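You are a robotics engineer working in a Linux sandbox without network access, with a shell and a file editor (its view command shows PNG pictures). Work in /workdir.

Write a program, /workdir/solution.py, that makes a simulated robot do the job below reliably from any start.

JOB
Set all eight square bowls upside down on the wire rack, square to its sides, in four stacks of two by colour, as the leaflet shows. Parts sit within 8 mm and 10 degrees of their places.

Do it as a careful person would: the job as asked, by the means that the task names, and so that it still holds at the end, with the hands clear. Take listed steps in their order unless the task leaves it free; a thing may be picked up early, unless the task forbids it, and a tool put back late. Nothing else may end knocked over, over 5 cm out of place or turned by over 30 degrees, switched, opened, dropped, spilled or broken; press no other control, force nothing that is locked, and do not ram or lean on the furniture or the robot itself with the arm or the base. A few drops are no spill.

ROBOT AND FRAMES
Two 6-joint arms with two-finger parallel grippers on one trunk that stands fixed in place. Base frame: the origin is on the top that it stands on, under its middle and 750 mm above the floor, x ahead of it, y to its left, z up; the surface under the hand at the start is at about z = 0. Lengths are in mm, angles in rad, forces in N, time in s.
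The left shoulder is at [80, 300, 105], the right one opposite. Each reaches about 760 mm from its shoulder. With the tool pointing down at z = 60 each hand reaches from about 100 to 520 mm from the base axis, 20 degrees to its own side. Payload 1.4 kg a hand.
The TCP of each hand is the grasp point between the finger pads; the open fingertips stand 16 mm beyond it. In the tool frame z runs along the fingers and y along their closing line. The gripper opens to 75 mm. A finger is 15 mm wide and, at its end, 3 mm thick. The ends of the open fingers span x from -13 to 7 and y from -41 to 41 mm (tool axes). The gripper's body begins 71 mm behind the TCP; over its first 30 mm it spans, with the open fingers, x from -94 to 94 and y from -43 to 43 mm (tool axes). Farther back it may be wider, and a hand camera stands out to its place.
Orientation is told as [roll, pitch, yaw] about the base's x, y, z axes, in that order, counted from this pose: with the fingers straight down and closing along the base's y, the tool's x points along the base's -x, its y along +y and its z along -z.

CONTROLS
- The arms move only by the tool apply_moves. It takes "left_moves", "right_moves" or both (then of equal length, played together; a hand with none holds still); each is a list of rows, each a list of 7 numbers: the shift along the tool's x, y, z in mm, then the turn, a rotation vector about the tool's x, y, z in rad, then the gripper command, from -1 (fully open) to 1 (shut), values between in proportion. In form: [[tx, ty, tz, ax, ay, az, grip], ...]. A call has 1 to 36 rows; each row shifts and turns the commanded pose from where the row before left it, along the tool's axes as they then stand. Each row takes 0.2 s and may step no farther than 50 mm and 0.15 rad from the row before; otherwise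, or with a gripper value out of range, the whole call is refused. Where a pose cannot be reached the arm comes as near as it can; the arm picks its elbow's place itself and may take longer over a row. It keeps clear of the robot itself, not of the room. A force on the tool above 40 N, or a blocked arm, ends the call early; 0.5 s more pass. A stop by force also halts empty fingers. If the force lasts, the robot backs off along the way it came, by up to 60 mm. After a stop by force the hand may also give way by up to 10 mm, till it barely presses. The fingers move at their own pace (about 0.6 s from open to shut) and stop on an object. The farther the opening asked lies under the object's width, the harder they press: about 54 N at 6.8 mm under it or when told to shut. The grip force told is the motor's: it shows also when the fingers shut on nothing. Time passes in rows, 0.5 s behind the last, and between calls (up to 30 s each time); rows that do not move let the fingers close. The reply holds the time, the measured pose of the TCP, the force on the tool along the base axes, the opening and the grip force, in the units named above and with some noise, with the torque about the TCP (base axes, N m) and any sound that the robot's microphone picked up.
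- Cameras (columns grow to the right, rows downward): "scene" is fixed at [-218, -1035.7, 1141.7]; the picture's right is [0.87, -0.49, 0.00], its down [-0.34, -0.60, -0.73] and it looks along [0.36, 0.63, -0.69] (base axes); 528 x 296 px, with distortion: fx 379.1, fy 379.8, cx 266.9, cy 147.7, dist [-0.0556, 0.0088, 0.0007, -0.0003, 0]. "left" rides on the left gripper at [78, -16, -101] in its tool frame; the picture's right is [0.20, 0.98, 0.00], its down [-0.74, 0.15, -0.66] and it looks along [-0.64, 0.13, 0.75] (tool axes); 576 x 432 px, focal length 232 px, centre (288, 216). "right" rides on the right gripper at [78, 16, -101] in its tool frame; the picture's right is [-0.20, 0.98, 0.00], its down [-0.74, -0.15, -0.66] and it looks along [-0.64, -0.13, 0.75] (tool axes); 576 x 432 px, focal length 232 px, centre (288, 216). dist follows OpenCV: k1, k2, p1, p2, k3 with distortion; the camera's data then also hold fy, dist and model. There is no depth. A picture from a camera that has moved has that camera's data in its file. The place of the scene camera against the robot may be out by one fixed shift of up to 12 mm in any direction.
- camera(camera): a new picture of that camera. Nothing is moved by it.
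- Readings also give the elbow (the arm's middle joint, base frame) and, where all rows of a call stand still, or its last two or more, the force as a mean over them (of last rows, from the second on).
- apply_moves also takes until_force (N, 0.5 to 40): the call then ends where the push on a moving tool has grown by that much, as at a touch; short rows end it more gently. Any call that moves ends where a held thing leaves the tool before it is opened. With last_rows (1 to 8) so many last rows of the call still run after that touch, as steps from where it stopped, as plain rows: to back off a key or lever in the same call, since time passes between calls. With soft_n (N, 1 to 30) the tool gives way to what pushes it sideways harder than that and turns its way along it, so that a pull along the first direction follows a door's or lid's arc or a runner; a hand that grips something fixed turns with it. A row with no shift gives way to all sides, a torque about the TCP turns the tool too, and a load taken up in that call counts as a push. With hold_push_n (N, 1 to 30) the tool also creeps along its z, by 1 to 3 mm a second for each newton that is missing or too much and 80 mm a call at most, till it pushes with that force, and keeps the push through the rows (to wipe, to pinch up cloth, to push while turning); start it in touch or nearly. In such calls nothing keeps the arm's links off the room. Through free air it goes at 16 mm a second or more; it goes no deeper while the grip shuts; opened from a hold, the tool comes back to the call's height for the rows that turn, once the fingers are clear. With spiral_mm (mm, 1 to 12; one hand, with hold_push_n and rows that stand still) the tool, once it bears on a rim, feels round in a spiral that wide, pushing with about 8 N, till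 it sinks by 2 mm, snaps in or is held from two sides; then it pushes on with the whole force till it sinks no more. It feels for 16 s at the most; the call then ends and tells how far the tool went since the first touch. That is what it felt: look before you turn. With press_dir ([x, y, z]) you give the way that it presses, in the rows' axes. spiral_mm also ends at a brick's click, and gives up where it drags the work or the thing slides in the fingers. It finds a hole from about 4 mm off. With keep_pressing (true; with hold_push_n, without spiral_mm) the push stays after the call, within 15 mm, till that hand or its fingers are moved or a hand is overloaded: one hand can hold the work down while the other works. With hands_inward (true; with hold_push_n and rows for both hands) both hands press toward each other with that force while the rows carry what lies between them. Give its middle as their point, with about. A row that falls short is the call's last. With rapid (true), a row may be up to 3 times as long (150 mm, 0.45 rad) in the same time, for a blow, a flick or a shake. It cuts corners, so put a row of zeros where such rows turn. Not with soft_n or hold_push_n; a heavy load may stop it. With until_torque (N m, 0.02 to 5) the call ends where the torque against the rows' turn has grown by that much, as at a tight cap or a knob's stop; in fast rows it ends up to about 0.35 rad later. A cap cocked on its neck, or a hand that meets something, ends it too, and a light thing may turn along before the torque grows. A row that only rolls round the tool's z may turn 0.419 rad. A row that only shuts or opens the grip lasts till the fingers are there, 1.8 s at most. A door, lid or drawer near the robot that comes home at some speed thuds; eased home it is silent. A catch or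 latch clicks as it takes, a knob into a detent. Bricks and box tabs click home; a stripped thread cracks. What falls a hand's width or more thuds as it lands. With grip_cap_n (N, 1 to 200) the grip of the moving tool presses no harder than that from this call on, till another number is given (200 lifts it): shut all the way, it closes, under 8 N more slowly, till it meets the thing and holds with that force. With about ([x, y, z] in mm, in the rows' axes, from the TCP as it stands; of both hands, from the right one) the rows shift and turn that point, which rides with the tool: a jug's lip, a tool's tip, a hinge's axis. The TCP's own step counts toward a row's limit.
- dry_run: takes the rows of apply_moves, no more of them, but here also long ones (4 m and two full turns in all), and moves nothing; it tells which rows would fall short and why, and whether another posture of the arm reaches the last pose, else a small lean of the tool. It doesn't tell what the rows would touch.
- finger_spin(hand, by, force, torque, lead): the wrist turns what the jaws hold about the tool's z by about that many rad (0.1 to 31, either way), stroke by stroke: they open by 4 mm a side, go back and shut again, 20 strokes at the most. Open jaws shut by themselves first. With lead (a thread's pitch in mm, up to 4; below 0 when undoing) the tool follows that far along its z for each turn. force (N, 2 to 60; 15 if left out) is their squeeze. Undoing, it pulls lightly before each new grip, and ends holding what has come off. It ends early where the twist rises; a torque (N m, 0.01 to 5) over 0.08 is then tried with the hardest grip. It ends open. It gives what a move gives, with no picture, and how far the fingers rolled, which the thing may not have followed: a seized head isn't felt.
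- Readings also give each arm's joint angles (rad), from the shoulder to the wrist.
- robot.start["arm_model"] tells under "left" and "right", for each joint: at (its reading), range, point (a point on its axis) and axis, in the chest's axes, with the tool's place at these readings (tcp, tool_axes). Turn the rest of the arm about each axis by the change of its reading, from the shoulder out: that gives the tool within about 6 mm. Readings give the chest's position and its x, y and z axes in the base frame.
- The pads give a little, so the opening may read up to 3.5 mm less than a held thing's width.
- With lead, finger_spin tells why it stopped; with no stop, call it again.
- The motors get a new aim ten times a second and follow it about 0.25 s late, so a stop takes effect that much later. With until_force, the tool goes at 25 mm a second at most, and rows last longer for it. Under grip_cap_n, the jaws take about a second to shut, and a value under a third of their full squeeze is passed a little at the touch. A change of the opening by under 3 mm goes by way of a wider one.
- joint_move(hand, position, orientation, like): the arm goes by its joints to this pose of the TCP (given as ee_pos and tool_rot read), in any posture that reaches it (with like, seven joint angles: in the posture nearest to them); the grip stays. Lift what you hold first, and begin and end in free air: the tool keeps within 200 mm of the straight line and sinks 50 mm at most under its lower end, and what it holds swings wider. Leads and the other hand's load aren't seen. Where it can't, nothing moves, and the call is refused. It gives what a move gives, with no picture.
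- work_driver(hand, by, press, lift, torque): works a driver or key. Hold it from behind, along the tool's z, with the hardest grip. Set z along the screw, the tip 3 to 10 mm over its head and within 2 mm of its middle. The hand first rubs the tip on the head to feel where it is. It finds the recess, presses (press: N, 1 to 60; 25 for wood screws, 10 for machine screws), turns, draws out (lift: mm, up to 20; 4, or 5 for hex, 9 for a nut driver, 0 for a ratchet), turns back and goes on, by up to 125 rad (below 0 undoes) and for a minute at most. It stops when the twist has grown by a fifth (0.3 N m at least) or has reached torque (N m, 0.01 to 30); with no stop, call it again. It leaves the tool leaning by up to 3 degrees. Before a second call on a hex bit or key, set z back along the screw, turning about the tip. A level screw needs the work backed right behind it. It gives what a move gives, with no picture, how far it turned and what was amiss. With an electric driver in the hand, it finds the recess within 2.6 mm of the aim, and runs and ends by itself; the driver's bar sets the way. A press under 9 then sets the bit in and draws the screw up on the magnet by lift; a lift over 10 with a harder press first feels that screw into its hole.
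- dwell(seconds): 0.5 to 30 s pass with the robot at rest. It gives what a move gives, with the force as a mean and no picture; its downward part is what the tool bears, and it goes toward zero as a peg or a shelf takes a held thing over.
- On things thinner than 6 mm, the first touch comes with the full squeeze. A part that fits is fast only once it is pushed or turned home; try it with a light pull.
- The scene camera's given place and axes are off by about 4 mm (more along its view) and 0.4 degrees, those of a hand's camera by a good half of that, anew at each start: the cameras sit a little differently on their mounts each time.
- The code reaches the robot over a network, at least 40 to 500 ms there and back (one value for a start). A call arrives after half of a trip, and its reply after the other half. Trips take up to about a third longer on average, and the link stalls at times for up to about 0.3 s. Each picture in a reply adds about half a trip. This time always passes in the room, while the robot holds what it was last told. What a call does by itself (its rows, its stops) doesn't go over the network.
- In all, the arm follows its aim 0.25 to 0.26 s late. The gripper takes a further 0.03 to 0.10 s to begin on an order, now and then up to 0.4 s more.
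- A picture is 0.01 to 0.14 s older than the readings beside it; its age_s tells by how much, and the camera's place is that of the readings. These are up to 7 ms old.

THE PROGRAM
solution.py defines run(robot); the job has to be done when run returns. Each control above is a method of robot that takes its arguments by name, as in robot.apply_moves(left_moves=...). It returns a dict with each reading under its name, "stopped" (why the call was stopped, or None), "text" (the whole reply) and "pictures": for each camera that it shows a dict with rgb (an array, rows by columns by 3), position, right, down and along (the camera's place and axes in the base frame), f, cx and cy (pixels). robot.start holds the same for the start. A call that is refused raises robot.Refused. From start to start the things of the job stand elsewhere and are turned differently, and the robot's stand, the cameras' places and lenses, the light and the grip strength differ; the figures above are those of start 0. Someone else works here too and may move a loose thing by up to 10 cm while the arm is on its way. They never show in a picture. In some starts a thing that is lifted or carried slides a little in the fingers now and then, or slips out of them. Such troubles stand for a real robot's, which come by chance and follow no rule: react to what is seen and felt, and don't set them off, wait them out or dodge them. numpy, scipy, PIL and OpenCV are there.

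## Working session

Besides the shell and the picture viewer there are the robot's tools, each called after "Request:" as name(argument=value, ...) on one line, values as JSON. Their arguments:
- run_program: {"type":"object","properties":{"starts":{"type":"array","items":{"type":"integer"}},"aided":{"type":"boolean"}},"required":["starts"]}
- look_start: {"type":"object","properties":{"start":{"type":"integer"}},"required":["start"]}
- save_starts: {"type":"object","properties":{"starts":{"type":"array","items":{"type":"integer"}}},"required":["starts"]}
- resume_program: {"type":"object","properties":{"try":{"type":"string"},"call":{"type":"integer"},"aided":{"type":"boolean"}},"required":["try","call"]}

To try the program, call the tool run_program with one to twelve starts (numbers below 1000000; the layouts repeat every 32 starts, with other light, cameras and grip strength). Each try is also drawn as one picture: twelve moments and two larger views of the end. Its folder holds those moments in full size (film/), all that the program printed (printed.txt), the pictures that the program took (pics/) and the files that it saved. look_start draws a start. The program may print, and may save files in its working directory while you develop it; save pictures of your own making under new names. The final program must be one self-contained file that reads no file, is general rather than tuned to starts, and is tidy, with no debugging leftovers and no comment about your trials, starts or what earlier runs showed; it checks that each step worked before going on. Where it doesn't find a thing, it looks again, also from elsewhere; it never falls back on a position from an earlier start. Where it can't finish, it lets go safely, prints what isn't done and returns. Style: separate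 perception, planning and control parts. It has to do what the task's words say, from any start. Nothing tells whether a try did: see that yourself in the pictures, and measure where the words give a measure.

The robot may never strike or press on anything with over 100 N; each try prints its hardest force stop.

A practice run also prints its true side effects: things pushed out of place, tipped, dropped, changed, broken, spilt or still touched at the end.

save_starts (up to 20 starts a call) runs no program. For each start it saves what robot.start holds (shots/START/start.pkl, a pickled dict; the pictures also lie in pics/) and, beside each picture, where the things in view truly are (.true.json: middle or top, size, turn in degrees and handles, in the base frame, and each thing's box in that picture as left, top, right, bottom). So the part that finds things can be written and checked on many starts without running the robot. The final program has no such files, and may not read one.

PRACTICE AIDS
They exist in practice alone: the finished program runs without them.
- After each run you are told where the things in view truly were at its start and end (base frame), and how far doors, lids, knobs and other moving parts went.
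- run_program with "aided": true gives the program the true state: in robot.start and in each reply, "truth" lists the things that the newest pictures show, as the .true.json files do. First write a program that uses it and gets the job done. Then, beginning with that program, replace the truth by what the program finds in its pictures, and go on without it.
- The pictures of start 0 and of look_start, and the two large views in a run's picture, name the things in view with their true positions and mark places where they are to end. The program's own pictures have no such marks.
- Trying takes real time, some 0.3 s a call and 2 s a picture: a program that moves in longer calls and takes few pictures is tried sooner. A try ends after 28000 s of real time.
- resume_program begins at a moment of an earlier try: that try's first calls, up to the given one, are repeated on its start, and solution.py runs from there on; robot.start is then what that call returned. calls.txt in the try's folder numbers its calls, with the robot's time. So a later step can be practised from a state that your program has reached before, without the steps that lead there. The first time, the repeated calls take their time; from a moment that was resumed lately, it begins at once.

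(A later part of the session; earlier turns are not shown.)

```bash
cd /workdir; cat src/e2_plans.py
```

```text
FAR, CLEAR, NEAR = 70.0, 45.0, 25.0
LOOSE = 6.0
TIPS = (0.0, 0.12, 0.24, 0.36)


class Grasp:
    """A tool's pose in a bowl's frame, the way back from there, and how far the tool tips on that way."""

    def __init__(self, by_base, tool, back, tip=0.0, flaw=0.0, spread=36.0):
        self.by_base, self.tool, self.back, self.tip = by_base, tool, np.asarray(back, float), tip
        self.flaw = flaw + 0.5 * tip
        self.opening, self.closing = (WIDE_OPEN, 67.0) if by_base else (spread, 0.0)
        self.held = self.at(3.5 if by_base else 0.0)

    def at(self, gap):
        gap = np.asarray(gap, float)
        return frame(pos=gap[..., None] * self.back) @ self.tool @ turn(y=-self.tip * np.maximum(gap, 0) / FAR)

    @property
    def way(self):
        return self.at([0, NEAR, CLEAR, FAR])

    def holds(self, width):
        return 69 < width < 74.6 if self.by_base else 1.2 < width < 9

    def firm(self, width):
        """The base tapers, so a wide grip on it can slide farther. A wide pinch has slid into the wall's bend."""
        return self.holds(width) and (width > 72.6 if self.by_base else width < 4.5)


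def as_held(bowl, way=None):
    """The grasp as it is now seen on a held bowl, with its own or another's way back."""
    way = way or bowl.grasp
    return Grasp(bowl.grasp.by_base, inverse(bowl.local), way.back, way.tip)


def withdrawal(tool):
    """The poses by which opened fingers leave a wall that they pinched: straight back, then back and up."""
    return [tool @ shift(z=-40), shift(z=25) @ tool @ shift(z=-85)]


def wall_grasps(slants=(0.1, -0.25, -0.6), spread=36.0, backward=False):
    """Pinches of a wall just under the rim, with the fingers along its slope. The hand leaves up it, or backward."""
    grasps = []
    for quarter, side, slant in itertools.product(QUARTERS, (0, np.pi), slants):
        wall = quarter @ shift(0, 44.5, 18) @ turn(x=-0.3)
        tool = wall @ frame(TOOL_DOWN) @ turn(z=side) @ turn(y=slant)
        back = -tool[:3, 2] if backward else wall[:3, 2]
        grasps.append(Grasp(False, tool, back, flaw=0.04 * side + 0.15 * (slant > 0), spread=spread))
    return grasps


def base_grasps(slant=0.7, depth=16.5):
    """Grips across the base, with the tips as far up the wall as the open fingers go. The slant gives the reach."""
    tool = shift(z=depth - BOWL_HEIGHT / 2) @ turn(y=-slant) @ shift(-4, 0, -15)
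    return [Grasp(True, quarter @ tool, (0, 0, -1), tip) for quarter in QUARTERS for tip in TIPS]


WALL_GRASPS, BASE_GRASPS = wall_grasps(), base_grasps()
TIGHT_WALL_GRASPS = wall_grasps(spread=22.0) + wall_grasps((-0.4, -0.65, -0.9), 22.0, backward=True)
TIGHT_BASE_GRASPS = BASE_GRASPS + base_grasps(0.35) + base_grasps(1.0)


class Planner:
    """Chooses what to do next, and the poses to do it in."""

    def __init__(self, world):
        self.world = world
        self.random = np.random.default_rng(0)

    def placer(self, bowl):
        """The arm that reaches this bowl's stack."""
        return self.world.limbs["left" if STACKS[bowl.colour][1] > 0 else "right"]

    def place(self, colour, layer, spread=1.0):
        x, y = STACKS[colour]
        return self.world.rack @ resting(spread * x, y, DECK + layer * NESTING, 0.0, False)

    def aim(self, colour, layer):
        """The place, but just clear of the stack before or behind it."""
        return self.place(colour, layer, 1.035)

    def misfit(self, bowl, layer, allowed=(5.5, 5.0, 0.12)):
        """How far a bowl is off its place in that layer, as a share of what is allowed sideways, up and in turn."""
        place = self.place(bowl.colour, layer)
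        step = step_between(place, alike(bowl.pose, place))
        return max(np.linalg.norm(part) / most for part, most in zip(np.split(step, [2, 3]), allowed))

    def near_place(self, bowl, layer):
        return self.world.on_rack(bowl) and not bowl.askew and self.misfit(bowl, layer, (35, 8, 0.35)) < 1

    def stack(self, colour):
        """The bowls that sit in their places in one stack, from the bottom up."""
        bowls = sorted((b for b in self.world.bowls if b.colour == colour and self.world.on_rack(b)),
                       key=lambda b: b.pose[2, 3])
        stack = []
        for bowl in bowls:
            bowl.placed = self.misfit(bowl, len(stack)) < (1.3 if bowl.placed else 1.0)
            if bowl.placed:
                stack.append(bowl)
        return stack

    def undone(self):
        return [(colour, layer) for colour, layer in ORDER if len(self.stack(colour)) <= layer]

    def usable(self, colour):
        return [bowl for bowl in self.world.bowls if bowl.colour == colour and not bowl.given_up]

    def due(self):
        """The colour of the leaflet's next step for which there is a bowl."""
        return next((colour for colour, layer in self.undone() if len(self.usable(colour)) > layer), None)

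    def astray(self):
        """The bowls that lie on the rack out of place, the highest first."""
        bowls = [b for b in self.world.bowls if self.world.on_rack(b) and b not in self.stack(b.colour)]
        return sorted(bowls, key=lambda b: -b.pose[2, 3])

    def lower_twin(self, bowl):
        """The bowl's twin, if that lies flat on the rack in or nearly in its place."""
        twin = self.world.twin(bowl)
        if twin and self.near_place(twin, 0):
            return twin if bowl.holder or not self.world.covers(twin, bowl) else None
        return None

    def seat(self, bowl):
        """Where a bowl is to come to rest."""
        twin = self.lower_twin(bowl)
        return shift(z=NESTING) @ twin.levelled(DECK) if twin else self.aim(bowl.colour, 0)

    def is_free(self, pose, *ignoring):
        shape = carry(pose, BOWL_SHAPE[::8])
        return all(bowl_distance(shape, other.pose).min() > -2 for other in self.astray() if other not in ignoring)

    def seat_is_free(self, bowl):
        return self.is_free(self.seat(bowl), bowl, self.lower_twin(bowl))

    def is_next(self, bowl):
        """Whether a held bowl may go to its seat: it is due or has had its turn, and nothing lies in the way."""
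        return (bowl.from_rack or self.due() == bowl.colour) and self.seat_is_free(bowl)

    def needs_only_a_shift(self, bowl):
        """Whether a bowl, alone or on its twin, lies so near its place that it can be slid there."""
        twin = self.lower_twin(bowl)
        return bowl.shifts < 3 and self.near_place(bowl, bool(twin)) and self.is_free(self.aim(bowl.colour, 0), bowl, twin) \
            and (twin is None or twin is self.world.nested_under(bowl))

    def route(self, limb, start, goal):
        """Postures that take an arm and its load to a goal, above all that lies on the table."""
        bowl = self.world.held_by(limb)
        space = Space(self.world, limb, hand_load(limb, limb.width, bowl and bowl.local), floor=BOWL_HEIGHT + 5)
        for _ in range(3):
            path, lack = space.route(start, goal, self.random)
            if lack < 18:
                return path
        raise NoWay(f"the {limb.name} arm has no free way")

    def gap_to_other(self, limb, joints, others):
        """For postures of an arm, their distance from the other arm in any of its postures."""
        other = self.world.other(limb)
        balls = limb.model.balls(joints, hand_load(limb, WIDE_OPEN))
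        busy, sizes = other.model.balls(np.atleast_2d(others), hand_load(other, WIDE_OPEN))
        return gap_between(balls, (busy.reshape(-1, 3), np.tile(sizes, len(busy))))

    def rest(self, limb, clear_of):
        """A folded posture, swung aside as far as the other arm's postures call for."""
        rests = RESTS[limb.name]
        return rests[np.argmax(np.minimum(self.gap_to_other(limb, rests, clear_of), 70))]

    def viewpoint(self, limb, target, distance, slope, unlike=(), clear_of=None):
        """A posture in which the camera sees a target from about so far and so steeply, unlike those given."""
        count, random = 5000, self.random
        far = distance * random.uniform(0.85, 1.25, count)
        steep = np.clip(slope + random.uniform(-0.3, 0.3, count), 0, np.pi / 2)
        sights = shift(*target) @ turn(z=random.uniform(-np.pi, np.pi, count)) @ turn(y=np.pi / 2 + steep) \
            @ turn(z=random.uniform(-np.pi, np.pi, count)) @ shift(z=-far)
        joints = limb.model.joints(sights @ turn(x=-0.42) @ inverse(limb.mount))
        keep = limb.model.slack(joints) > 0.12
        joints, sights, far, steep = joints[keep], sights[keep], far[keep], steep[keep]
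        space = Space(self.world, limb, hand_load(limb, WIDE_OPEN), floor=BOWL_HEIGHT + 5)
        room = space.room(joints)
        if clear_of is not None:
            room = np.minimum(room, self.gap_to_other(limb, joints, clear_of) - 70)
        rays = target + np.linspace(0.25, 0.9, 6)[:, None] * (sights[:, None, :3, 3] - target)
        blocked = np.maximum(25 - space.distance(rays).min(axis=-1), 0)
        cost = 3 * np.abs(far / distance - 1) + 3 * np.abs(steep - slope) + 0.03 * blocked \
            + 0.25 * np.abs(joints - limb.joints).max(axis=-1) + 0.05 * np.maximum(45 - room, 0) + 99 * (room < 25)
        if len(unlike):
            cost -= 1.5 * np.minimum(np.linalg.norm(joints[:, None] - np.array(unlike), axis=-1).min(axis=-1), 1.5)
        if not len(cost) or cost.min() > 50:
            raise NoWay(f"the {limb.name} hand finds no place to look from")
        return joints[cost.argmin()]

    def rack_viewpoint(self, limb, unlike=(), clear_of=None):
        return self.viewpoint(limb, carry(self.world.rack_guess, (0, 0, DECK)), 320, 0.87, unlike, clear_of)

    def spots_to_search(self, points):
        """Spots all over the table and the rack, those near the points first."""
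        spots = np.vstack([lattice(np.arange(10, 620, 120), np.arange(-600, 601, 120), [BOWL_HEIGHT / 2]),
                           carry(self.world.rack, lattice((-50, 50), (-90, 90), [DECK + BOWL_HEIGHT / 2]))])
        return spots[np.argsort(np.linalg.norm(spots[:, None] - np.array(points), axis=-1).min(axis=1))]

    def nested(self, pose):
        """The bowls that one at this pose lies in or on so closely that fingers fit round both."""
        return [bowl for bowl in self.world.bowls if apart(bowl.pose, pose)[0] < 2.5 * NESTING]

    def grasp_merits(self, limb, bowl, poses, ignoring=(), tight=False):
        """The grasps that suit a bowl lying at these poses, and their merits for each pose. Tight ones may brush."""
        choice = (TIGHT_WALL_GRASPS, TIGHT_BASE_GRASPS) if tight else (WALL_GRASPS, BASE_GRASPS)
        grasps = choice[int(poses[0, 2, 2] < -0.2)]
        space = Space(self.world, limb, hand_load(limb, grasps[0].opening), [bowl, *self.nested(poses[0]), *ignoring])
        merits = space.ease(poses[:, None, None] @ np.array([grasp.way for grasp in grasps]), -6.0 if tight else 3.0)
        return grasps, merits - np.array([grasp.flaw for grasp in grasps]) - 0.3 * tight

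    def picks(self, bowl, ignoring=()):
        """The merits of the arms and grasps that could take up a bowl."""
        placer = self.placer(bowl)
        best = self.world.other(placer) if bowl.mouth_up else placer
        bonus = 0.6 if bowl.mouth_up else 1.5
        options = {}
        for limb, tight in itertools.product(self.world.limbs.values(), (False, True)):
            if tight and any(limb is other for other, _ in options):
                continue
            grasps, merits = self.grasp_merits(limb, bowl, bowl.pose[None], [self.world.other(limb), *ignoring], tight)
            for grasp, merit in zip(grasps, merits[0]):
                if merit > -1:
                    glare = max((bowl.pose @ grasp.tool @ limb.mount)[0, 2], 0)
                    options[limb, grasp] = merit + bonus * (limb is best) - 0.1 * glare - 0.4 * bowl.tried.count(grasp)
        return options

    def clears(self, limb, bowl, tools):
        """Whether an arm can take these poses at a bowl without its links or its wrist touching anything."""
        space = Space(self.world, limb, wrist_balls(limb.name), [bowl, self.world.other(limb)])
        joints = limb.model.joints(tools)
        return limb.model.slack(joints).min() > 0 and space.room(joints, 6).min() > -6

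    def pick(self, bowl):
        options = self.picks(bowl)
        return max(options, key=options.get)

    def wanted(self):
        """The bowls to take up next: those that are astray on the rack, else those that are due."""
        return self.astray() or [b for b in self.usable(self.due()) if not self.world.on_rack(b)]

    def next_bowl(self):
        """The wanted bowl that is easiest to take, else one that is in its way; None if there is none."""
        world, wanted = self.world, self.wanted()
        merits = {bowl: max(picks.values()) + 3 * (bowl.mouth_up or self.seat_is_free(bowl)) for bowl in wanted
                  if bowl in world.uncovered() and (picks := self.picks(bowl))}
        if merits:
            return max(merits, key=merits.get)
        near = sorted((b for b in world.uncovered() if b not in wanted), key=lambda b: apart(b.pose, wanted[0].pose)[0])
        for bowl in near:
            if (world.covers(bowl, wanted[0]) or self.picks(wanted[0], [bowl])) and self.picks(bowl):
                return bowl
        return None

    def crowding(self, pose, bowl):
        """Whether another bowl lies too near a pose on the table."""
        return any(apart(other.pose, pose)[0] < 112 for other in self.world.bowls if other is not bowl)

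    def ways_down(self, limb, grasp, poses):
        """The ways in which a bowl held so could be set down, and their merits for each of these poses."""
        ways = [Grasp(grasp.by_base, grasp.tool, (0, 0, np.sign(poses[0, 2, 2])), tip) for tip in TIPS]
        ignoring = [self.world.other(limb), self.world.held_by(self.world.other(limb)), *self.nested(poses[0])]
        space = Space(self.world, limb, hand_load(limb, grasp.opening), ignoring)
        merits = space.ease(poses[:, None, None] @ np.array([way.way for way in ways]), 0.0)
        return ways, merits - np.array([way.flaw for way in ways])

    def way_to_seat(self, limb, grasp, seats):
        """Of a seat's like poses the one that the hand reaches with the least turning, and the way down to it."""
        ways, merits = self.ways_down(limb, grasp, seats)
        if merits.max() < -1:
            raise NoWay(f"the {limb.name} hand cannot reach the stack")
        merits -= apart(seats @ grasp.tool, limb.tool)[1][:, None] / 90
        seat, way = np.unravel_index(merits.argmax(), merits.shape)
        return seats[seat], ways[way]

    def hop(self, limb, bowl):
        """The lowest straight way to its seat for a bowl just gripped on the rack: seat, way down and tool poses."""
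        seat, way = self.way_to_seat(limb, as_held(bowl), self.seat(bowl) @ QUARTERS)
        space = Space(self.world, limb, hand_load(limb, WIDE_OPEN), self.nested(seat))
        others = Space(self.world, limb, None)
        for height in (NEAR, CLEAR, FAR):
            start, end = bowl.pose @ as_held(bowl).at(height), seat @ way.at(height)
            tools = stepped(start, np.linspace(0, 1, 9)[:, None] * step_between(start, end))
            rims = np.array([carry(tool @ bowl.local, BOWL_SHAPE[-64::4]) for tool in tools])
            if space.ease(tools[None], -3.0)[0] > -1 and others.distance(rims).min() > 3:
                return seat, way, [start, end, seat @ way.at(NEAR)]
        raise NoWay(f"the {bowl.colour} bowl cannot go straight to its seat")

    def spot(self, limb, bowl):
        """A free pose on the table, and the way down to it, from where the arm that needs the bowl can take it."""
        placer, mouth_up = self.placer(bowl), not bowl.grasp.by_base
        taker = self.world.other(placer) if mouth_up else placer
        x, y, yaw = self.random.uniform((90, -520, -np.pi), (560, 520, np.pi), (6000, 3)).T
        space = Space(self.world, limb, None, [self.world.other(limb)])
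        free = np.minimum(space.distance(np.c_[x, y, 0 * x + 30]), np.hypot(x - limb.model.base[0], y - limb.model.base[1]) - 70)
        poses = resting(x, y, 0.0, yaw, mouth_up)[free > 72]
        free = free[free > 72]
        for height in (0, 12, 35):
            ways, merits = self.ways_down(limb, as_held(bowl), shift(z=height) @ poses)
            if np.sum(merits.max(axis=1) > -1) > 20:
                break
        first = np.minimum(merits.max(axis=1), 0.8) + np.minimum(free, 110) / 80 \
            - np.linalg.norm(poses[:, :3, 3] - taker.model.base, axis=1) / 1500
        chosen = np.argsort(-first)[:120]
        second = self.grasp_merits(taker, bowl, poses[chosen], [self.world.other(taker)])[1].max(axis=1)
        best = chosen[np.argmax(first[chosen] + 1.5 * second)]
        if merits[best].max() < -1:
            raise Setback(f"there is no spot to set the {bowl.colour} bowl down")
        return shift(z=height) @ poses[best], ways[merits[best].argmax()]

    def hand_over(self, giver, bowl):
        """Where a pinched bowl changes hands: just above its seat, as low and flat as the arms allow.

        Gives that pose, the seat and the other hand's grasp.
        """
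        taker, random = self.world.other(giver), self.random
        grasps = [grasp for grasp in BASE_GRASPS if not grasp.tip]
        held, reaching = np.array([grasp.held for grasp in grasps]), np.array([grasp.at([0, FAR]) for grasp in grasps])
        seats = self.seat(bowl) @ QUARTERS
        giving = Space(self.world, giver, hand_load(giver, bowl.grasp.opening), [taker])
        taking = Space(self.world, taker, hand_load(taker, WIDE_OPEN), [giver, bowl, *self.nested(seats[0])])
        choices = np.argwhere(np.array([self.ways_down(taker, g, seats)[1].max(axis=1) for g in grasps]).T > -1)
        if not len(choices):
            raise NoWay(f"the {taker.name} hand cannot reach the {bowl.colour} stack")

        def turning(steps, chosen, shares):
            """The bowl's poses on its way to just above the seat, which it reaches at a share of 0."""
            steps, ends = shares[:, None] * steps[:, None], seats[chosen[:, 0], None] @ shift(z=-NEAR)
            rots = Rotation.from_rotvec(steps[..., 3:].reshape(-1, 3)).as_matrix().reshape(len(steps), -1, 3, 3)
            return frame(rots @ ends[..., :3, :3], ends[..., :3, 3] + steps[..., :3])

        def costs(steps, chosen):
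            poses = turning(steps, chosen, np.array([1.0, 0.7, 0.4, 0.0]))
            pinch = poses[:, 0] @ inverse(bowl.local)
            gives = giver.model.joints(np.stack([pinch, *withdrawal(pinch), shift(z=CLEAR) @ pinch], 1))
            takes = taker.model.joints(np.concatenate([poses[:, :1] @ reaching[chosen[:, 1]],
                                                       poses[:, 1:] @ held[chosen[:, 1], None]], 1))
            slack = np.minimum(giver.model.slack(gives).min(axis=1), taker.model.slack(takes).min(axis=1))
            cost, ok = 500 - 50 * slack, np.flatnonzero(slack > 0.05)[:600]
            poses, gives, takes, steps = poses[ok], gives[ok], takes[ok], steps[ok]
            rims = BOWL_SHAPE[-64::4] @ np.swapaxes(poses[..., :3, :3], -1, -2) + poses[..., None, :3, 3]
            pinching, withdrawn = (giver.model.balls(gives[:, k], giving.on_hand) for k in (0, 2))
            rooms = [giving.room(gives, 8).min(axis=1) - 17, taking.room(takes[:, :4], 12).min(axis=1) - 12,
                     (giving.distance(rims[:, :3]).min(axis=-1) - [16, 10, 7]).min(axis=1),
                     gap_between(taker.model.balls(takes[:, 0], taking.on_hand), pinching) - 5,
                     gap_between(taker.model.balls(takes[:, 4], taking.on_hand), withdrawn) - 15,
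                     ball_distance(rims.reshape(len(ok), 64, 3), *withdrawn).min(axis=1) - 12,
                     100 * (slack[ok] - 0.13)]
            cost[ok] = np.linalg.norm(steps[:, :3], axis=1) / 15 + 1.5 * np.linalg.norm(steps[:, 3:], axis=1) \
                + 4 * np.arccos(-poses[:, 0, 2, 2]) + 0.5 * np.maximum(-poses[:, 0, 0, 2], 0) \
                + (np.minimum(rooms, 0) ** 2).sum(axis=0) / 8
            return cost

        steps = random.uniform((-60, -50, 0, -1.4, -1.4, -0.9), (30, 50, 170, 1.4, 1.4, 0.9), (12000, 6))
        chosen = random.choice(choices, len(steps))
        for width in (1.0, 1.0, 0.7, 0.5, 0.4, 0.3, 0.2, 0.1, 0.0):
            cost = costs(steps, chosen)
            top = np.resize(np.argsort(cost)[:20], 300)
            jitter = width * random.standard_normal((300, 6)) * [15, 15, 15, 0.15, 0.15, 0.15]
            jitter[:20] = 0
            steps, chosen = steps[top] + jitter, chosen[top]
        if cost.min() > 25:
            raise NoWay(f"the hands cannot pass the {bowl.colour} bowl between them")
        return turning(steps[:1], chosen[:1], np.ones(1))[0, 0], seats[chosen[0, 0]], grasps[chosen[0, 1]]
```

```bash
cd /workdir; cat src/g1_arm.py
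```

```text
# ----------------------------------------------------------------------------
# Control
# ----------------------------------------------------------------------------

SLOW, BRISK = 0.4, 1.5
SPEEDING_UP = 0.45


def straight(limb, *goals):
    """Postures that take a tool along straight lines."""
    shares = np.linspace(0, 1, 7)[1:, None]
    lines = [stepped(a, shares * step_between(a, b)) for a, b in zip((limb.tool, *goals), goals)]
    path = limb.model.joints(np.concatenate(lines))
    if np.isnan(path).any() or limb.model.slack(path[-1]) < -0.02:
        raise Setback(f"the {limb.name} arm cannot reach that far")
    return path


def timed(limb, path, paces, wait=0):
    """A posture for each row: after so many still rows through a path, each stretch at its pace, easing in and out."""
    path = np.vstack([limb.joints, path])
    fine = np.vstack([np.linspace(a, b, 6, endpoint=False) for a, b in zip(path, path[1:])] + [path[-1]])
    lengths = efforts(limb.told.pose(fine)) + 1e-6
    marks = np.r_[0, np.cumsum(lengths)]
    limits = np.r_[0, np.repeat(np.broadcast_to(paces, len(path) - 1), 6)[:-1], 0]
    speeds = np.sqrt((limits ** 2 + 2 * SPEEDING_UP * np.abs(marks[:, None] - marks)).min(axis=1))
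    times = np.r_[0, np.cumsum(2 * lengths / (speeds[1:] + speeds[:-1]))]
    ticks = np.r_[np.zeros(wait), np.linspace(0, times[-1], int(times[-1]) + 2)[1:]]
    return np.array([np.interp(ticks, times, joint) for joint in fine.T]).T


class Drive:
    """Moves the arms. The command leads the joints by their sag and play, so that they arrive in spite of both."""

    PLAY = np.array([3, 4, 8, 7, 5, 4]) * 1e-3
    MOST_ROWS = 36

    def __init__(self, robot, world):
        self.robot, self.world = robot, world
        self.commands = {}
        self.sags = {limb: np.zeros(6) for limb in world.limbs.values()}
        self.openings = {limb: WIDE_OPEN for limb in world.limbs.values()}

    def call(self, control, **arguments):
        """Calls a control. After any mishap the commanded poses count as unknown."""
        commands, self.commands = self.commands, {}
        try:
            reply = getattr(self.robot, control)(**arguments)
        except self.robot.Refused as refusal:
            raise Setback(f"a move was refused: {refusal}") from None
        for limb in self.world.limbs.values():
            limb.note(reply)
            if f"({limb.name} hand): the held thing left" in reply["text"]:
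                self.world.drop(limb)
        if reply["stopped"]:
            raise Setback(reply["stopped"])
        if "out of reach" not in reply["text"]:
            self.commands = commands

    def command(self, limb):
        """The commanded posture, from which rows count. If it is not known, a move to where the hand is sets it."""
        if limb not in self.commands:
            joints = np.clip(limb.joints + self.sags[limb], limb.told.low + 0.005, limb.told.high - 0.005)
            pose = limb.told.pose(joints)
            rot = pose[:3, :3] @ TOOL_DOWN
            yaw = np.arctan2(rot[1, 0], rot[0, 0])
            rest = turn(z=-yaw)[:3, :3] @ rot
            angles = [np.arctan2(-rest[1, 2], rest[1, 1]), np.arctan2(-rest[2, 0], rest[0, 0]), yaw]
            try:
                self.call("joint_move", hand=limb.name, position=pose[:3, 3].tolist(),
                          orientation=[float(angle) for angle in angles], like=limb.angles)
            except Setback as setback:
                print(setback)
                joints = limb.joints
            self.commands[limb] = joints
        return self.commands[limb]

    def row(self, limb, step):
        return step.tolist() + [1 - 2 * self.openings[limb] / WIDE_OPEN]

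    def play(self, commands):
        """Commands the postures of one arm or both, each a row."""
        for first in range(0, max(map(len, commands.values())), self.MOST_ROWS):
            moves, ends, rapid = {}, {}, False
            for limb, postures in commands.items():
                postures = np.clip(postures[first:][:self.MOST_ROWS], limb.told.low + 0.005, limb.told.high - 0.005)
                poses = limb.told.pose(np.vstack([self.command(limb), postures]))
                moves[limb.name + "_moves"] = [self.row(limb, step) for step in step_between(poses[:-1], poses[1:])]
                ends[limb], rapid = postures[-1], rapid or bool(efforts(poses).max() > 1.3)
            self.commands.update(ends)
            self.call("apply_moves", **moves, rapid=rapid)
            for limb, end in ends.items():
                if np.abs(end - limb.joints).max() > 0.15:
                    self.commands = {}
                    raise Setback(f"the {limb.name} arm did not follow")

    def steer(self, paths):
        """Brings the joints of one arm or both to postures, each a row, and learns how they sag at the last."""
        commands, headings = {}, {}
        count = max(map(len, paths.values()))
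        for limb, path in paths.items():
            lead, heading = self.command(limb) - limb.joints, np.zeros(6)
            commands[limb], last = [], limb.joints
            for posture in np.pad(path, ((0, count - len(path)), (0, 0)), "edge"):
                heading = np.where(np.abs(posture - last) > 3e-4, np.sign(posture - last), heading)
                commands[limb].append(posture + np.where(heading == 0, lead, self.sags[limb] + self.PLAY * heading))
                headings[limb], last = heading, posture
        self.play(commands)
        for limb, heading in headings.items():
            if limb in self.commands:
                sag = np.clip(self.commands[limb] - limb.joints - self.PLAY * heading, -0.03, 0.03)
                self.sags[limb] = np.where(heading == 0, self.sags[limb], sag)

    def follow(self, limb, path, paces=BRISK):
        self.command(limb)
        self.steer({limb: timed(limb, path, paces)})

    def glide(self, limb, *goals):
        self.follow(limb, straight(limb, *goals), SLOW)

    def settle(self, limb, goal, within, tries=3):
        """Works a tool up to a pose near by."""
        for _ in range(tries):
            if max(apart(limb.tool, goal)) > within:
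                self.steer({limb: limb.model.joints(goal)[None]})

    def press(self, limb, goal):
        """Glides till something may stop the tool, which is then not taken for sag."""
        sag = self.sags[limb]
        self.glide(limb, goal)
        self.sags[limb] = sag

    def relax(self, *limbs):
        """Eases the commands back to where the arms are, so that they no longer strain against anything."""
        self.play({limb: np.linspace(self.command(limb), limb.joints + self.sags[limb], 4)[1:] for limb in limbs})

    def grip(self, limb, opening):
        if opening != self.openings[limb]:
            self.openings[limb] = opening
            self.call("apply_moves", **{limb.name + "_moves": [self.row(limb, np.zeros(6))]})

    def part(self, giver, opening, away, taker, goal):
        """In one go, one hand opens and draws away, and the other moves on as soon as it is free."""
        paths = {giver: timed(giver, straight(giver, *away), BRISK, wait=1),
                 taker: timed(taker, straight(taker, goal), BRISK, wait=4)}
        self.openings[giver] = opening
        self.steer(paths)
```

```bash
cd /workdir; cat src/g2_job.py
```

```text
class Job:
    """Does the job step by step, each chosen from what is known of the world at that moment."""

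    MOST_STEPS, MOST_SEARCH_LOOKS = 200, 160

    def __init__(self, robot):
        self.robot = robot
        self.world = World(robot.start)
        self.planner = Planner(self.world)
        self.drive = Drive(robot, self.world)
        self.limbs = list(self.world.limbs.values())
        self.grasps, self.ways_out = {}, {}
        self.search_from = [limb.tool[:3, 3] for limb in self.limbs]
        self.search_looks, self.inspected = 0, False

    def way_out(self, limb):
        """What is left of the straight way by which a hand leaves a tight place."""
        way = self.ways_out[limb]
        passed = len(way) > 1 and apart(limb.tool, way[-1])[0] < apart(way[0], way[-1])[0]
        return way[1:] if passed else way

    def back_out(self, limb):
        way = self.way_out(limb)
        del self.ways_out[limb]
        self.drive.glide(limb, *way)

    def travel(self, limb, joints):
        if limb in self.ways_out:
            leaving = straight(limb, *self.way_out(limb))
            route = self.planner.route(limb, leaving[-1], joints)
            del self.ways_out[limb]
            paces = np.repeat([1.5 * SLOW, BRISK], [len(leaving), len(route)])
            self.drive.follow(limb, np.vstack([leaving, route]), paces)
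        elif np.abs(joints - limb.joints).max() > 0.03:
            self.drive.follow(limb, self.planner.route(limb, limb.joints, joints))

    def come_near(self, limb, pose, grasp):
        """Goes to where the last, straight stretch to a bowl's pose begins."""
        self.travel(limb, limb.model.joints(pose @ grasp.at(FAR)))
        self.ways_out[limb] = list(pose @ grasp.at([NEAR, FAR]))

    def make_room(self, limb, tools=None):
        """Folds the other arm away, clear of these poses of the tool."""
        other = self.world.other(limb)
        postures = limb.joints if tools is None else np.vstack([limb.joints, limb.model.joints(tools)])
        self.travel(other, self.planner.rest(other, postures))

    def view(self, limb):
        return HandView(self.robot.camera(camera=limb.name)["pictures"][limb.name], limb, self.world.other(limb))

    def look(self, limb, bowl=None):
        """Takes a picture, and tells whether a bowl was found in it."""
        return bowl in self.world.sight_bowls(self.view(limb), bowl)

    def watch(self, limb, unlike=(), clear_of=None):
        """Finds the rack, from another place if the first does not show it, and gives the bowls that were seen."""
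        unlike = list(unlike)
        for _ in range(4):
            self.travel(limb, self.planner.rack_viewpoint(limb, unlike, clear_of))
            view = self.view(limb)
            if self.world.sight_rack(view) or self.world.sight_rack(view, widely=True):
                return self.world.sight_bowls(view)
            unlike.append(limb.joints)
        raise Setback("the rack is not to be seen")

    def calibrate(self):
        """Lets each hand see the rack in several postures."""
        for limb in self.limbs:
            self.drive.follow(limb, RESTS[limb.name][:1])
        for limb in self.limbs:
            postures = []
            self.make_room(limb)
            for _ in range(4):
                self.watch(limb, unlike=postures)
                postures.append(limb.joints)

    def inspect(self):
        """Looks at the rack with each hand in turn until every stack has been seen; forgets bowls that never show."""
        world, seen, postures = self.world, [], []
        for limb in 3 * sorted(self.limbs, key=lambda limb: -limb.tool[0, 3]):
            seen += self.watch(limb, unlike=postures * (len(postures) > 1))
            postures.append(limb.joints)
            unseen = [bowl for bowl in world.uncovered() if world.on_rack(bowl) and bowl not in seen]
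            if len(postures) > 1 and not unseen and not world.doubtful():
                break
        for bowl in unseen:
            world.forget(bowl)
        self.inspected = not unseen

    def search(self):
        """Looks the table over, from where the missing bowls are likeliest outward."""
        world, postures = self.world, []
        for _ in range(2):
            spots = self.planner.spots_to_search(self.search_from)
            while len(spots) and world.missing() and self.search_looks < self.MOST_SEARCH_LOOKS:
                limb = world.limbs["left" if spots[0, 1] > 0 else "right"]
                self.make_room(limb)
                try:
                    self.travel(limb, self.planner.viewpoint(limb, spots[0], 340, 1.05, postures))
                except NoWay:
                    spots = spots[1:]
                    continue
                postures.append(limb.joints)
                view = self.view(limb)
                self.search_looks += 1
                if spots[0, 2] > DECK:
                    world.sight_rack(view)
                world.sight_bowls(view)
                spots = spots[1:][~view.in_plain_sight(spots[1:])]
        self.search_from = []

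    def examine(self, bowl):
        """Looks again at a bowl that no hand can take, and gives it up if it stays so."""
        limb, postures, seen = self.world.limbs["left" if bowl.middle[1] > 0 else "right"], [], False
        self.make_room(limb)
        for _ in range(3):
            self.travel(limb, self.planner.viewpoint(limb, bowl.middle, 280, 0.9, postures))
            postures.append(limb.joints)
            seen |= self.look(limb, bowl)
            if bowl not in self.world.bowls or self.planner.picks(bowl):
                return
        if seen:
            print(f"neither hand can take the {bowl.colour} bowl")
            bowl.given_up = True
        else:
            self.world.forget(bowl)

    def approach(self, limb, bowl, grasp):
        """Brings the open fingers round a bowl, looking twice on the way. Gives the bowl's pose."""
        pose = bowl.pose
        self.drive.grip(limb, grasp.opening)
        self.come_near(limb, pose, grasp)
        if grasp.by_base:
            self.drive.glide(limb, pose @ grasp.at(CLEAR))
        for gap, leeway in ((NEAR, 16), (0.0, 7)):
            seen = self.look(limb, bowl)
            if bowl not in self.world.bowls or not (seen or gap or len(bowl.tried) > 2):
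                raise Setback(f"the {bowl.colour} bowl is not seen where it was")
            planned, pose = pose, alike(bowl.pose, pose)
            if max(apart(pose, planned)) > leeway or not self.planner.clears(limb, bowl, pose @ grasp.at([0, NEAR])):
                raise Setback(f"the {bowl.colour} bowl lies elsewhere than planned")
            self.ways_out[limb][0] = pose @ grasp.at(NEAR)
            if gap or not grasp.by_base:
                self.drive.glide(limb, pose @ grasp.at(gap))
                self.drive.settle(limb, pose @ grasp.at(gap), 2.0)
            else:
                self.drive.press(limb, pose @ grasp.tool)
        return pose

    def grip(self, limb, bowl, grasp):
        """Closes the fingers on a bowl. A grip on the base that feels shallow has centred them, and is taken deeper."""
        pose = self.approach(limb, bowl, grasp)
        self.grasps[limb] = grasp
        self.world.views.clear()
        for tries_left in (3, 2, 1, 0) if grasp.by_base else (0,):
            self.drive.grip(limb, grasp.closing)
            firm = grasp.firm(limb.width) or not tries_left
            if grasp.by_base:
                self.drive.relax(*filter(None, (limb, bowl.holder)))
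            if firm and grasp.holds(limb.width - 2.5 * grasp.by_base):
                return
            if tries_left:
                deeper = 3.5 + max(73 - limb.width, 0)
                self.drive.grip(limb, grasp.opening)
                self.drive.press(limb, shift(*deeper * pose[:3, 2]) @ limb.tool)
        raise Setback(f"the fingers found no hold on the {bowl.colour} bowl")

    def check_hold(self, limb, bowl):
        """Feels and sees how a bowl sits in the fingers, and gives the picture."""
        if not bowl.grasp.holds(limb.width):
            raise Setback(f"the {bowl.colour} bowl has slipped")
        view = self.view(limb)
        self.world.track(view, bowl)
        return view

    def check_seat(self, limb, bowl, seat):
        """Sees that a held bowl can still go to its seat, and gives that as it is now."""
        if not self.world.rack_unchanged(self.check_hold(limb, bowl)):
            self.watch(self.world.other(limb), clear_of=limb.joints)
        planned, seat = seat, alike(self.planner.seat(bowl), seat)
        if not self.planner.is_next(bowl) or max(apart(planned, seat)) > 8:
            raise Setback("what is on the rack has shifted")
        return seat

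    def take(self, bowl):
        """Takes up a bowl that lies on the table or on the rack, or shifts it if that is all it needs."""
        world, planner = self.world, self.planner
        if len(bowl.tried) > 5:
            world.forget(bowl)
            raise Setback(f"the {bowl.colour} bowl has to be found anew")
        limb, grasp = planner.pick(bowl)
        only_shift, bowl.from_rack = planner.needs_only_a_shift(bowl), world.on_rack(bowl)
        bowl.tried.append(grasp)
        self.make_room(limb, bowl.pose @ grasp.way)
        self.inspected = self.inspected and not bowl.from_rack
        self.grip(limb, bowl, grasp)
        bowl.taken(limb, grasp)
        bowl.shifts = bowl.shifts + 1 if only_shift else 0
        if only_shift:
            self.straighten(limb, bowl)
        elif bowl.from_rack and grasp.by_base and limb is planner.placer(bowl) and planner.is_next(bowl):
            seat, way, tools = planner.hop(limb, bowl)
            self.drive.glide(limb, *tools)
            self.lower(limb, bowl, seat, way)
        else:
            self.back_out(limb)
            self.check_hold(limb, bowl)

    def straighten(self, limb, bowl):
        """Shifts a gripped bowl to its place without lifting it off, so that one nested under it goes along."""
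        upper = bool(self.planner.lower_twin(bowl))
        place = alike(self.planner.aim(bowl.colour, upper), bowl.pose)
        goal = shift(z=2) @ place @ bowl.grasp.held
        self.drive.glide(limb, shift(z=max(bowl.middle[2] - place[2, 3], 0)) @ goal, goal)
        self.ways_out[limb] = list(place @ bowl.grasp.at([NEAR, FAR]))
        self.drive.settle(limb, goal, 1.5)
        self.let_go(limb, bowl, place)
        if upper:
            self.world.pair_up(bowl, True)

    def let_go(self, limb, bowl, pose):
        """Opens the fingers on a bowl that is just above that pose. A base that sticks in them is twisted free."""
        grasp, tool, bowl.tried = bowl.grasp, limb.tool, []
        for twist in (0.25, -0.25, 0.35, -0.35):
            held, bowl.local, bowl.holder, bowl.doubt, bowl.sightings = bowl.local, pose, None, doubt(3, 4), 0
            self.drive.grip(limb, grasp.opening)
            if not grasp.by_base:
                return
            self.drive.glide(limb, self.ways_out[limb][0])
            self.drive.grip(limb, grasp.closing)
            if not grasp.holds(limb.width):
                return
            print(f"the {bowl.colour} bowl sticks in the open fingers")
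            bowl.local, bowl.holder = held, limb
            self.drive.glide(limb, tool)
            self.drive.grip(limb, grasp.opening)
            self.drive.glide(limb, tool @ turn(y=twist), tool)
        raise Setback(f"the {bowl.colour} bowl does not come off")

    def set_down(self, limb, bowl):
        """Sets a held bowl on the table, for the hand that needs it."""
        pose, way = self.planner.spot(limb, bowl)
        self.make_room(limb, pose @ way.way)
        self.come_near(limb, pose, way)
        self.world.sight_bowls(self.check_hold(limb, bowl))
        if self.planner.crowding(pose, bowl):
            raise Setback("something is in the way on the table")
        self.drive.glide(limb, *pose @ as_held(bowl, way).at([NEAR, 3.0]))
        self.let_go(limb, bowl, pose)
        self.back_out(limb)
        bowl.support = 0.0
        self.look(limb, bowl)

    def lower(self, limb, bowl, seat, way):
        """Lets a bowl that hangs above its seat down on it, and looks at the outcome."""
        self.inspected = False
        self.ways_out[limb] = list(seat @ way.at([NEAR, FAR]))
        seat, way = self.check_seat(limb, bowl, seat), as_held(bowl, way)
        if max(apart(seat @ way.at(NEAR), self.ways_out[limb][0])) > 16:
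            raise Setback(f"the {bowl.colour} bowl has slid in the fingers")
        self.ways_out[limb][0] = seat @ way.at(NEAR)
        goal = seat @ shift(z=-8.0 if self.planner.stack(bowl.colour) else -5.0) @ way.tool
        self.drive.glide(limb, shift(z=14) @ goal, goal)
        self.drive.settle(limb, goal, 2.5, tries=2)
        self.let_go(limb, bowl, seat)
        self.inspect()

    def stack(self, limb, bowl):
        """Carries a bowl by its base to its seat."""
        seat, way = self.planner.way_to_seat(limb, as_held(bowl), self.planner.seat(bowl) @ QUARTERS)
        self.make_room(limb, seat @ way.way)
        self.come_near(limb, seat, way)
        self.drive.glide(limb, seat @ way.at(CLEAR))
        self.lower(limb, bowl, seat, way)

    def present(self, limb, bowl, pose, seat):
        """Holds a pinched bowl out at a pose above its seat, after a look from higher up."""
        tool = pose @ inverse(bowl.local)
        self.make_room(limb, tool)
        self.travel(limb, limb.model.joints(shift(z=CLEAR) @ tool))
        self.check_seat(limb, bowl, seat)
        if max(apart(tool @ bowl.local, pose)) > 5:
            raise Setback(f"the {bowl.colour} bowl has slid in the fingers")
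        self.ways_out[limb] = [limb.tool]
        self.drive.glide(limb, tool)
        self.drive.settle(limb, tool, 3.0)

    def hand_over(self, giver, bowl):
        """Passes a pinched bowl to the other hand. Its grip on the base is slight, so it has only a short way to go."""
        taker, pinch = self.world.other(giver), bowl.grasp
        pose, seat, grasp = self.planner.hand_over(giver, bowl)
        _, way = self.planner.way_to_seat(taker, grasp, seat[None])
        bowl.tried.append(grasp)
        self.present(giver, bowl, pose, seat)
        self.inspected = False
        self.grip(taker, bowl, grasp)
        self.drive.grip(giver, LOOSE)
        if not grasp.holds(taker.width - 1.5):
            raise Setback(f"the grip on the base of the {bowl.colour} bowl does not bear it")
        bowl.taken(taker, grasp)
        self.ways_out = {taker: self.ways_out[taker][-1:], giver: withdrawal(giver.tool)}
        self.drive.part(giver, pinch.opening, self.ways_out[giver], taker, seat @ shift(z=-NEAR) @ grasp.held)
        del self.ways_out[giver]
        self.lower(taker, bowl, seat, way)

    def pass_on(self, bowl):
        """Takes a held bowl to its place if it can go there now, else to the table."""
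        by_placer = bowl.holder is self.planner.placer(bowl)
        fit_to_go = bowl.grasp.by_base if by_placer else not bowl.grasp.by_base and bowl.grasp.firm(bowl.holder.width)
        if self.planner.is_next(bowl) and fit_to_go and len(bowl.tried) < 4:
            try:
                return (self.stack if by_placer else self.hand_over)(bowl.holder, bowl)
            except NoWay as setback:
                print(setback)
                self.recover()
        if bowl.holder is not None and bowl in self.world.bowls:
            self.set_down(bowl.holder, bowl)

    def step(self):
        """Does what is next; tells whether there was anything."""
        world, planner = self.world, self.planner
        held = [bowl for bowl in world.bowls if bowl.holder is not None]
        self.search_from += world.lost
        world.lost = []
        if held:
            self.pass_on(held[0])
        elif not self.inspected or world.doubtful():
            self.inspect()
        elif world.missing() and self.search_from:
            self.search()
        elif all(bowl.given_up for bowl in planner.wanted()):
            return False
        elif bowl := planner.next_bowl():
            self.take(bowl)
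        else:
            self.examine(next(bowl for bowl in planner.wanted() if not bowl.given_up))
        return True

    def recover(self):
        """After a setback: closes on what should be held, notes what has dropped, and leaves tight places."""
        for limb in filter(self.world.held_by, self.limbs):
            self.drive.grip(limb, self.grasps[limb].closing)
            if not self.grasps[limb].holds(limb.width):
                self.world.drop(limb)
        for limb, grasp in self.grasps.items():
            if self.world.held_by(limb) is None:
                self.drive.grip(limb, grasp.opening)
        self.inspected = self.inspected and not self.world.lost
        for limb in sorted(self.ways_out, key=lambda limb: self.world.held_by(limb) is not None):
            self.back_out(limb)
        for limb in filter(self.world.held_by, self.limbs):
            self.check_hold(limb, self.world.held_by(limb))

    def attempt(self, action):
        """Does something and recovers if it fails; gives its result, or True after a setback."""
        try:
            return action()
        except Setback as setback:
            print(setback)
        for _ in range(3):
            try:
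                self.recover()
                break
            except Setback as setback:
                print(setback)
        return True

    def finish(self):
        for bowl in self.world.bowls:
            if bowl.holder is not None:
                self.attempt(lambda: self.set_down(bowl.holder, bowl))
        for limb in self.limbs:
            self.attempt(lambda: self.make_room(limb))
        undone = ORDER if self.world.rack is None else self.planner.undone()
        for colour, layer in undone:
            print(f"not done: the {('lower', 'upper')[layer]} {colour} bowl is not in its place")
        if not undone:
            print("all eight bowls are in their places")

    def run(self):
        for _ in range(3):
            if not self.attempt(self.calibrate):
                self.inspected = True
                break
        for _ in range(self.MOST_STEPS):
            if self.world.rack is None or not self.attempt(self.step):
                break
        self.finish()


def run(robot):
    Job(robot).run()
```

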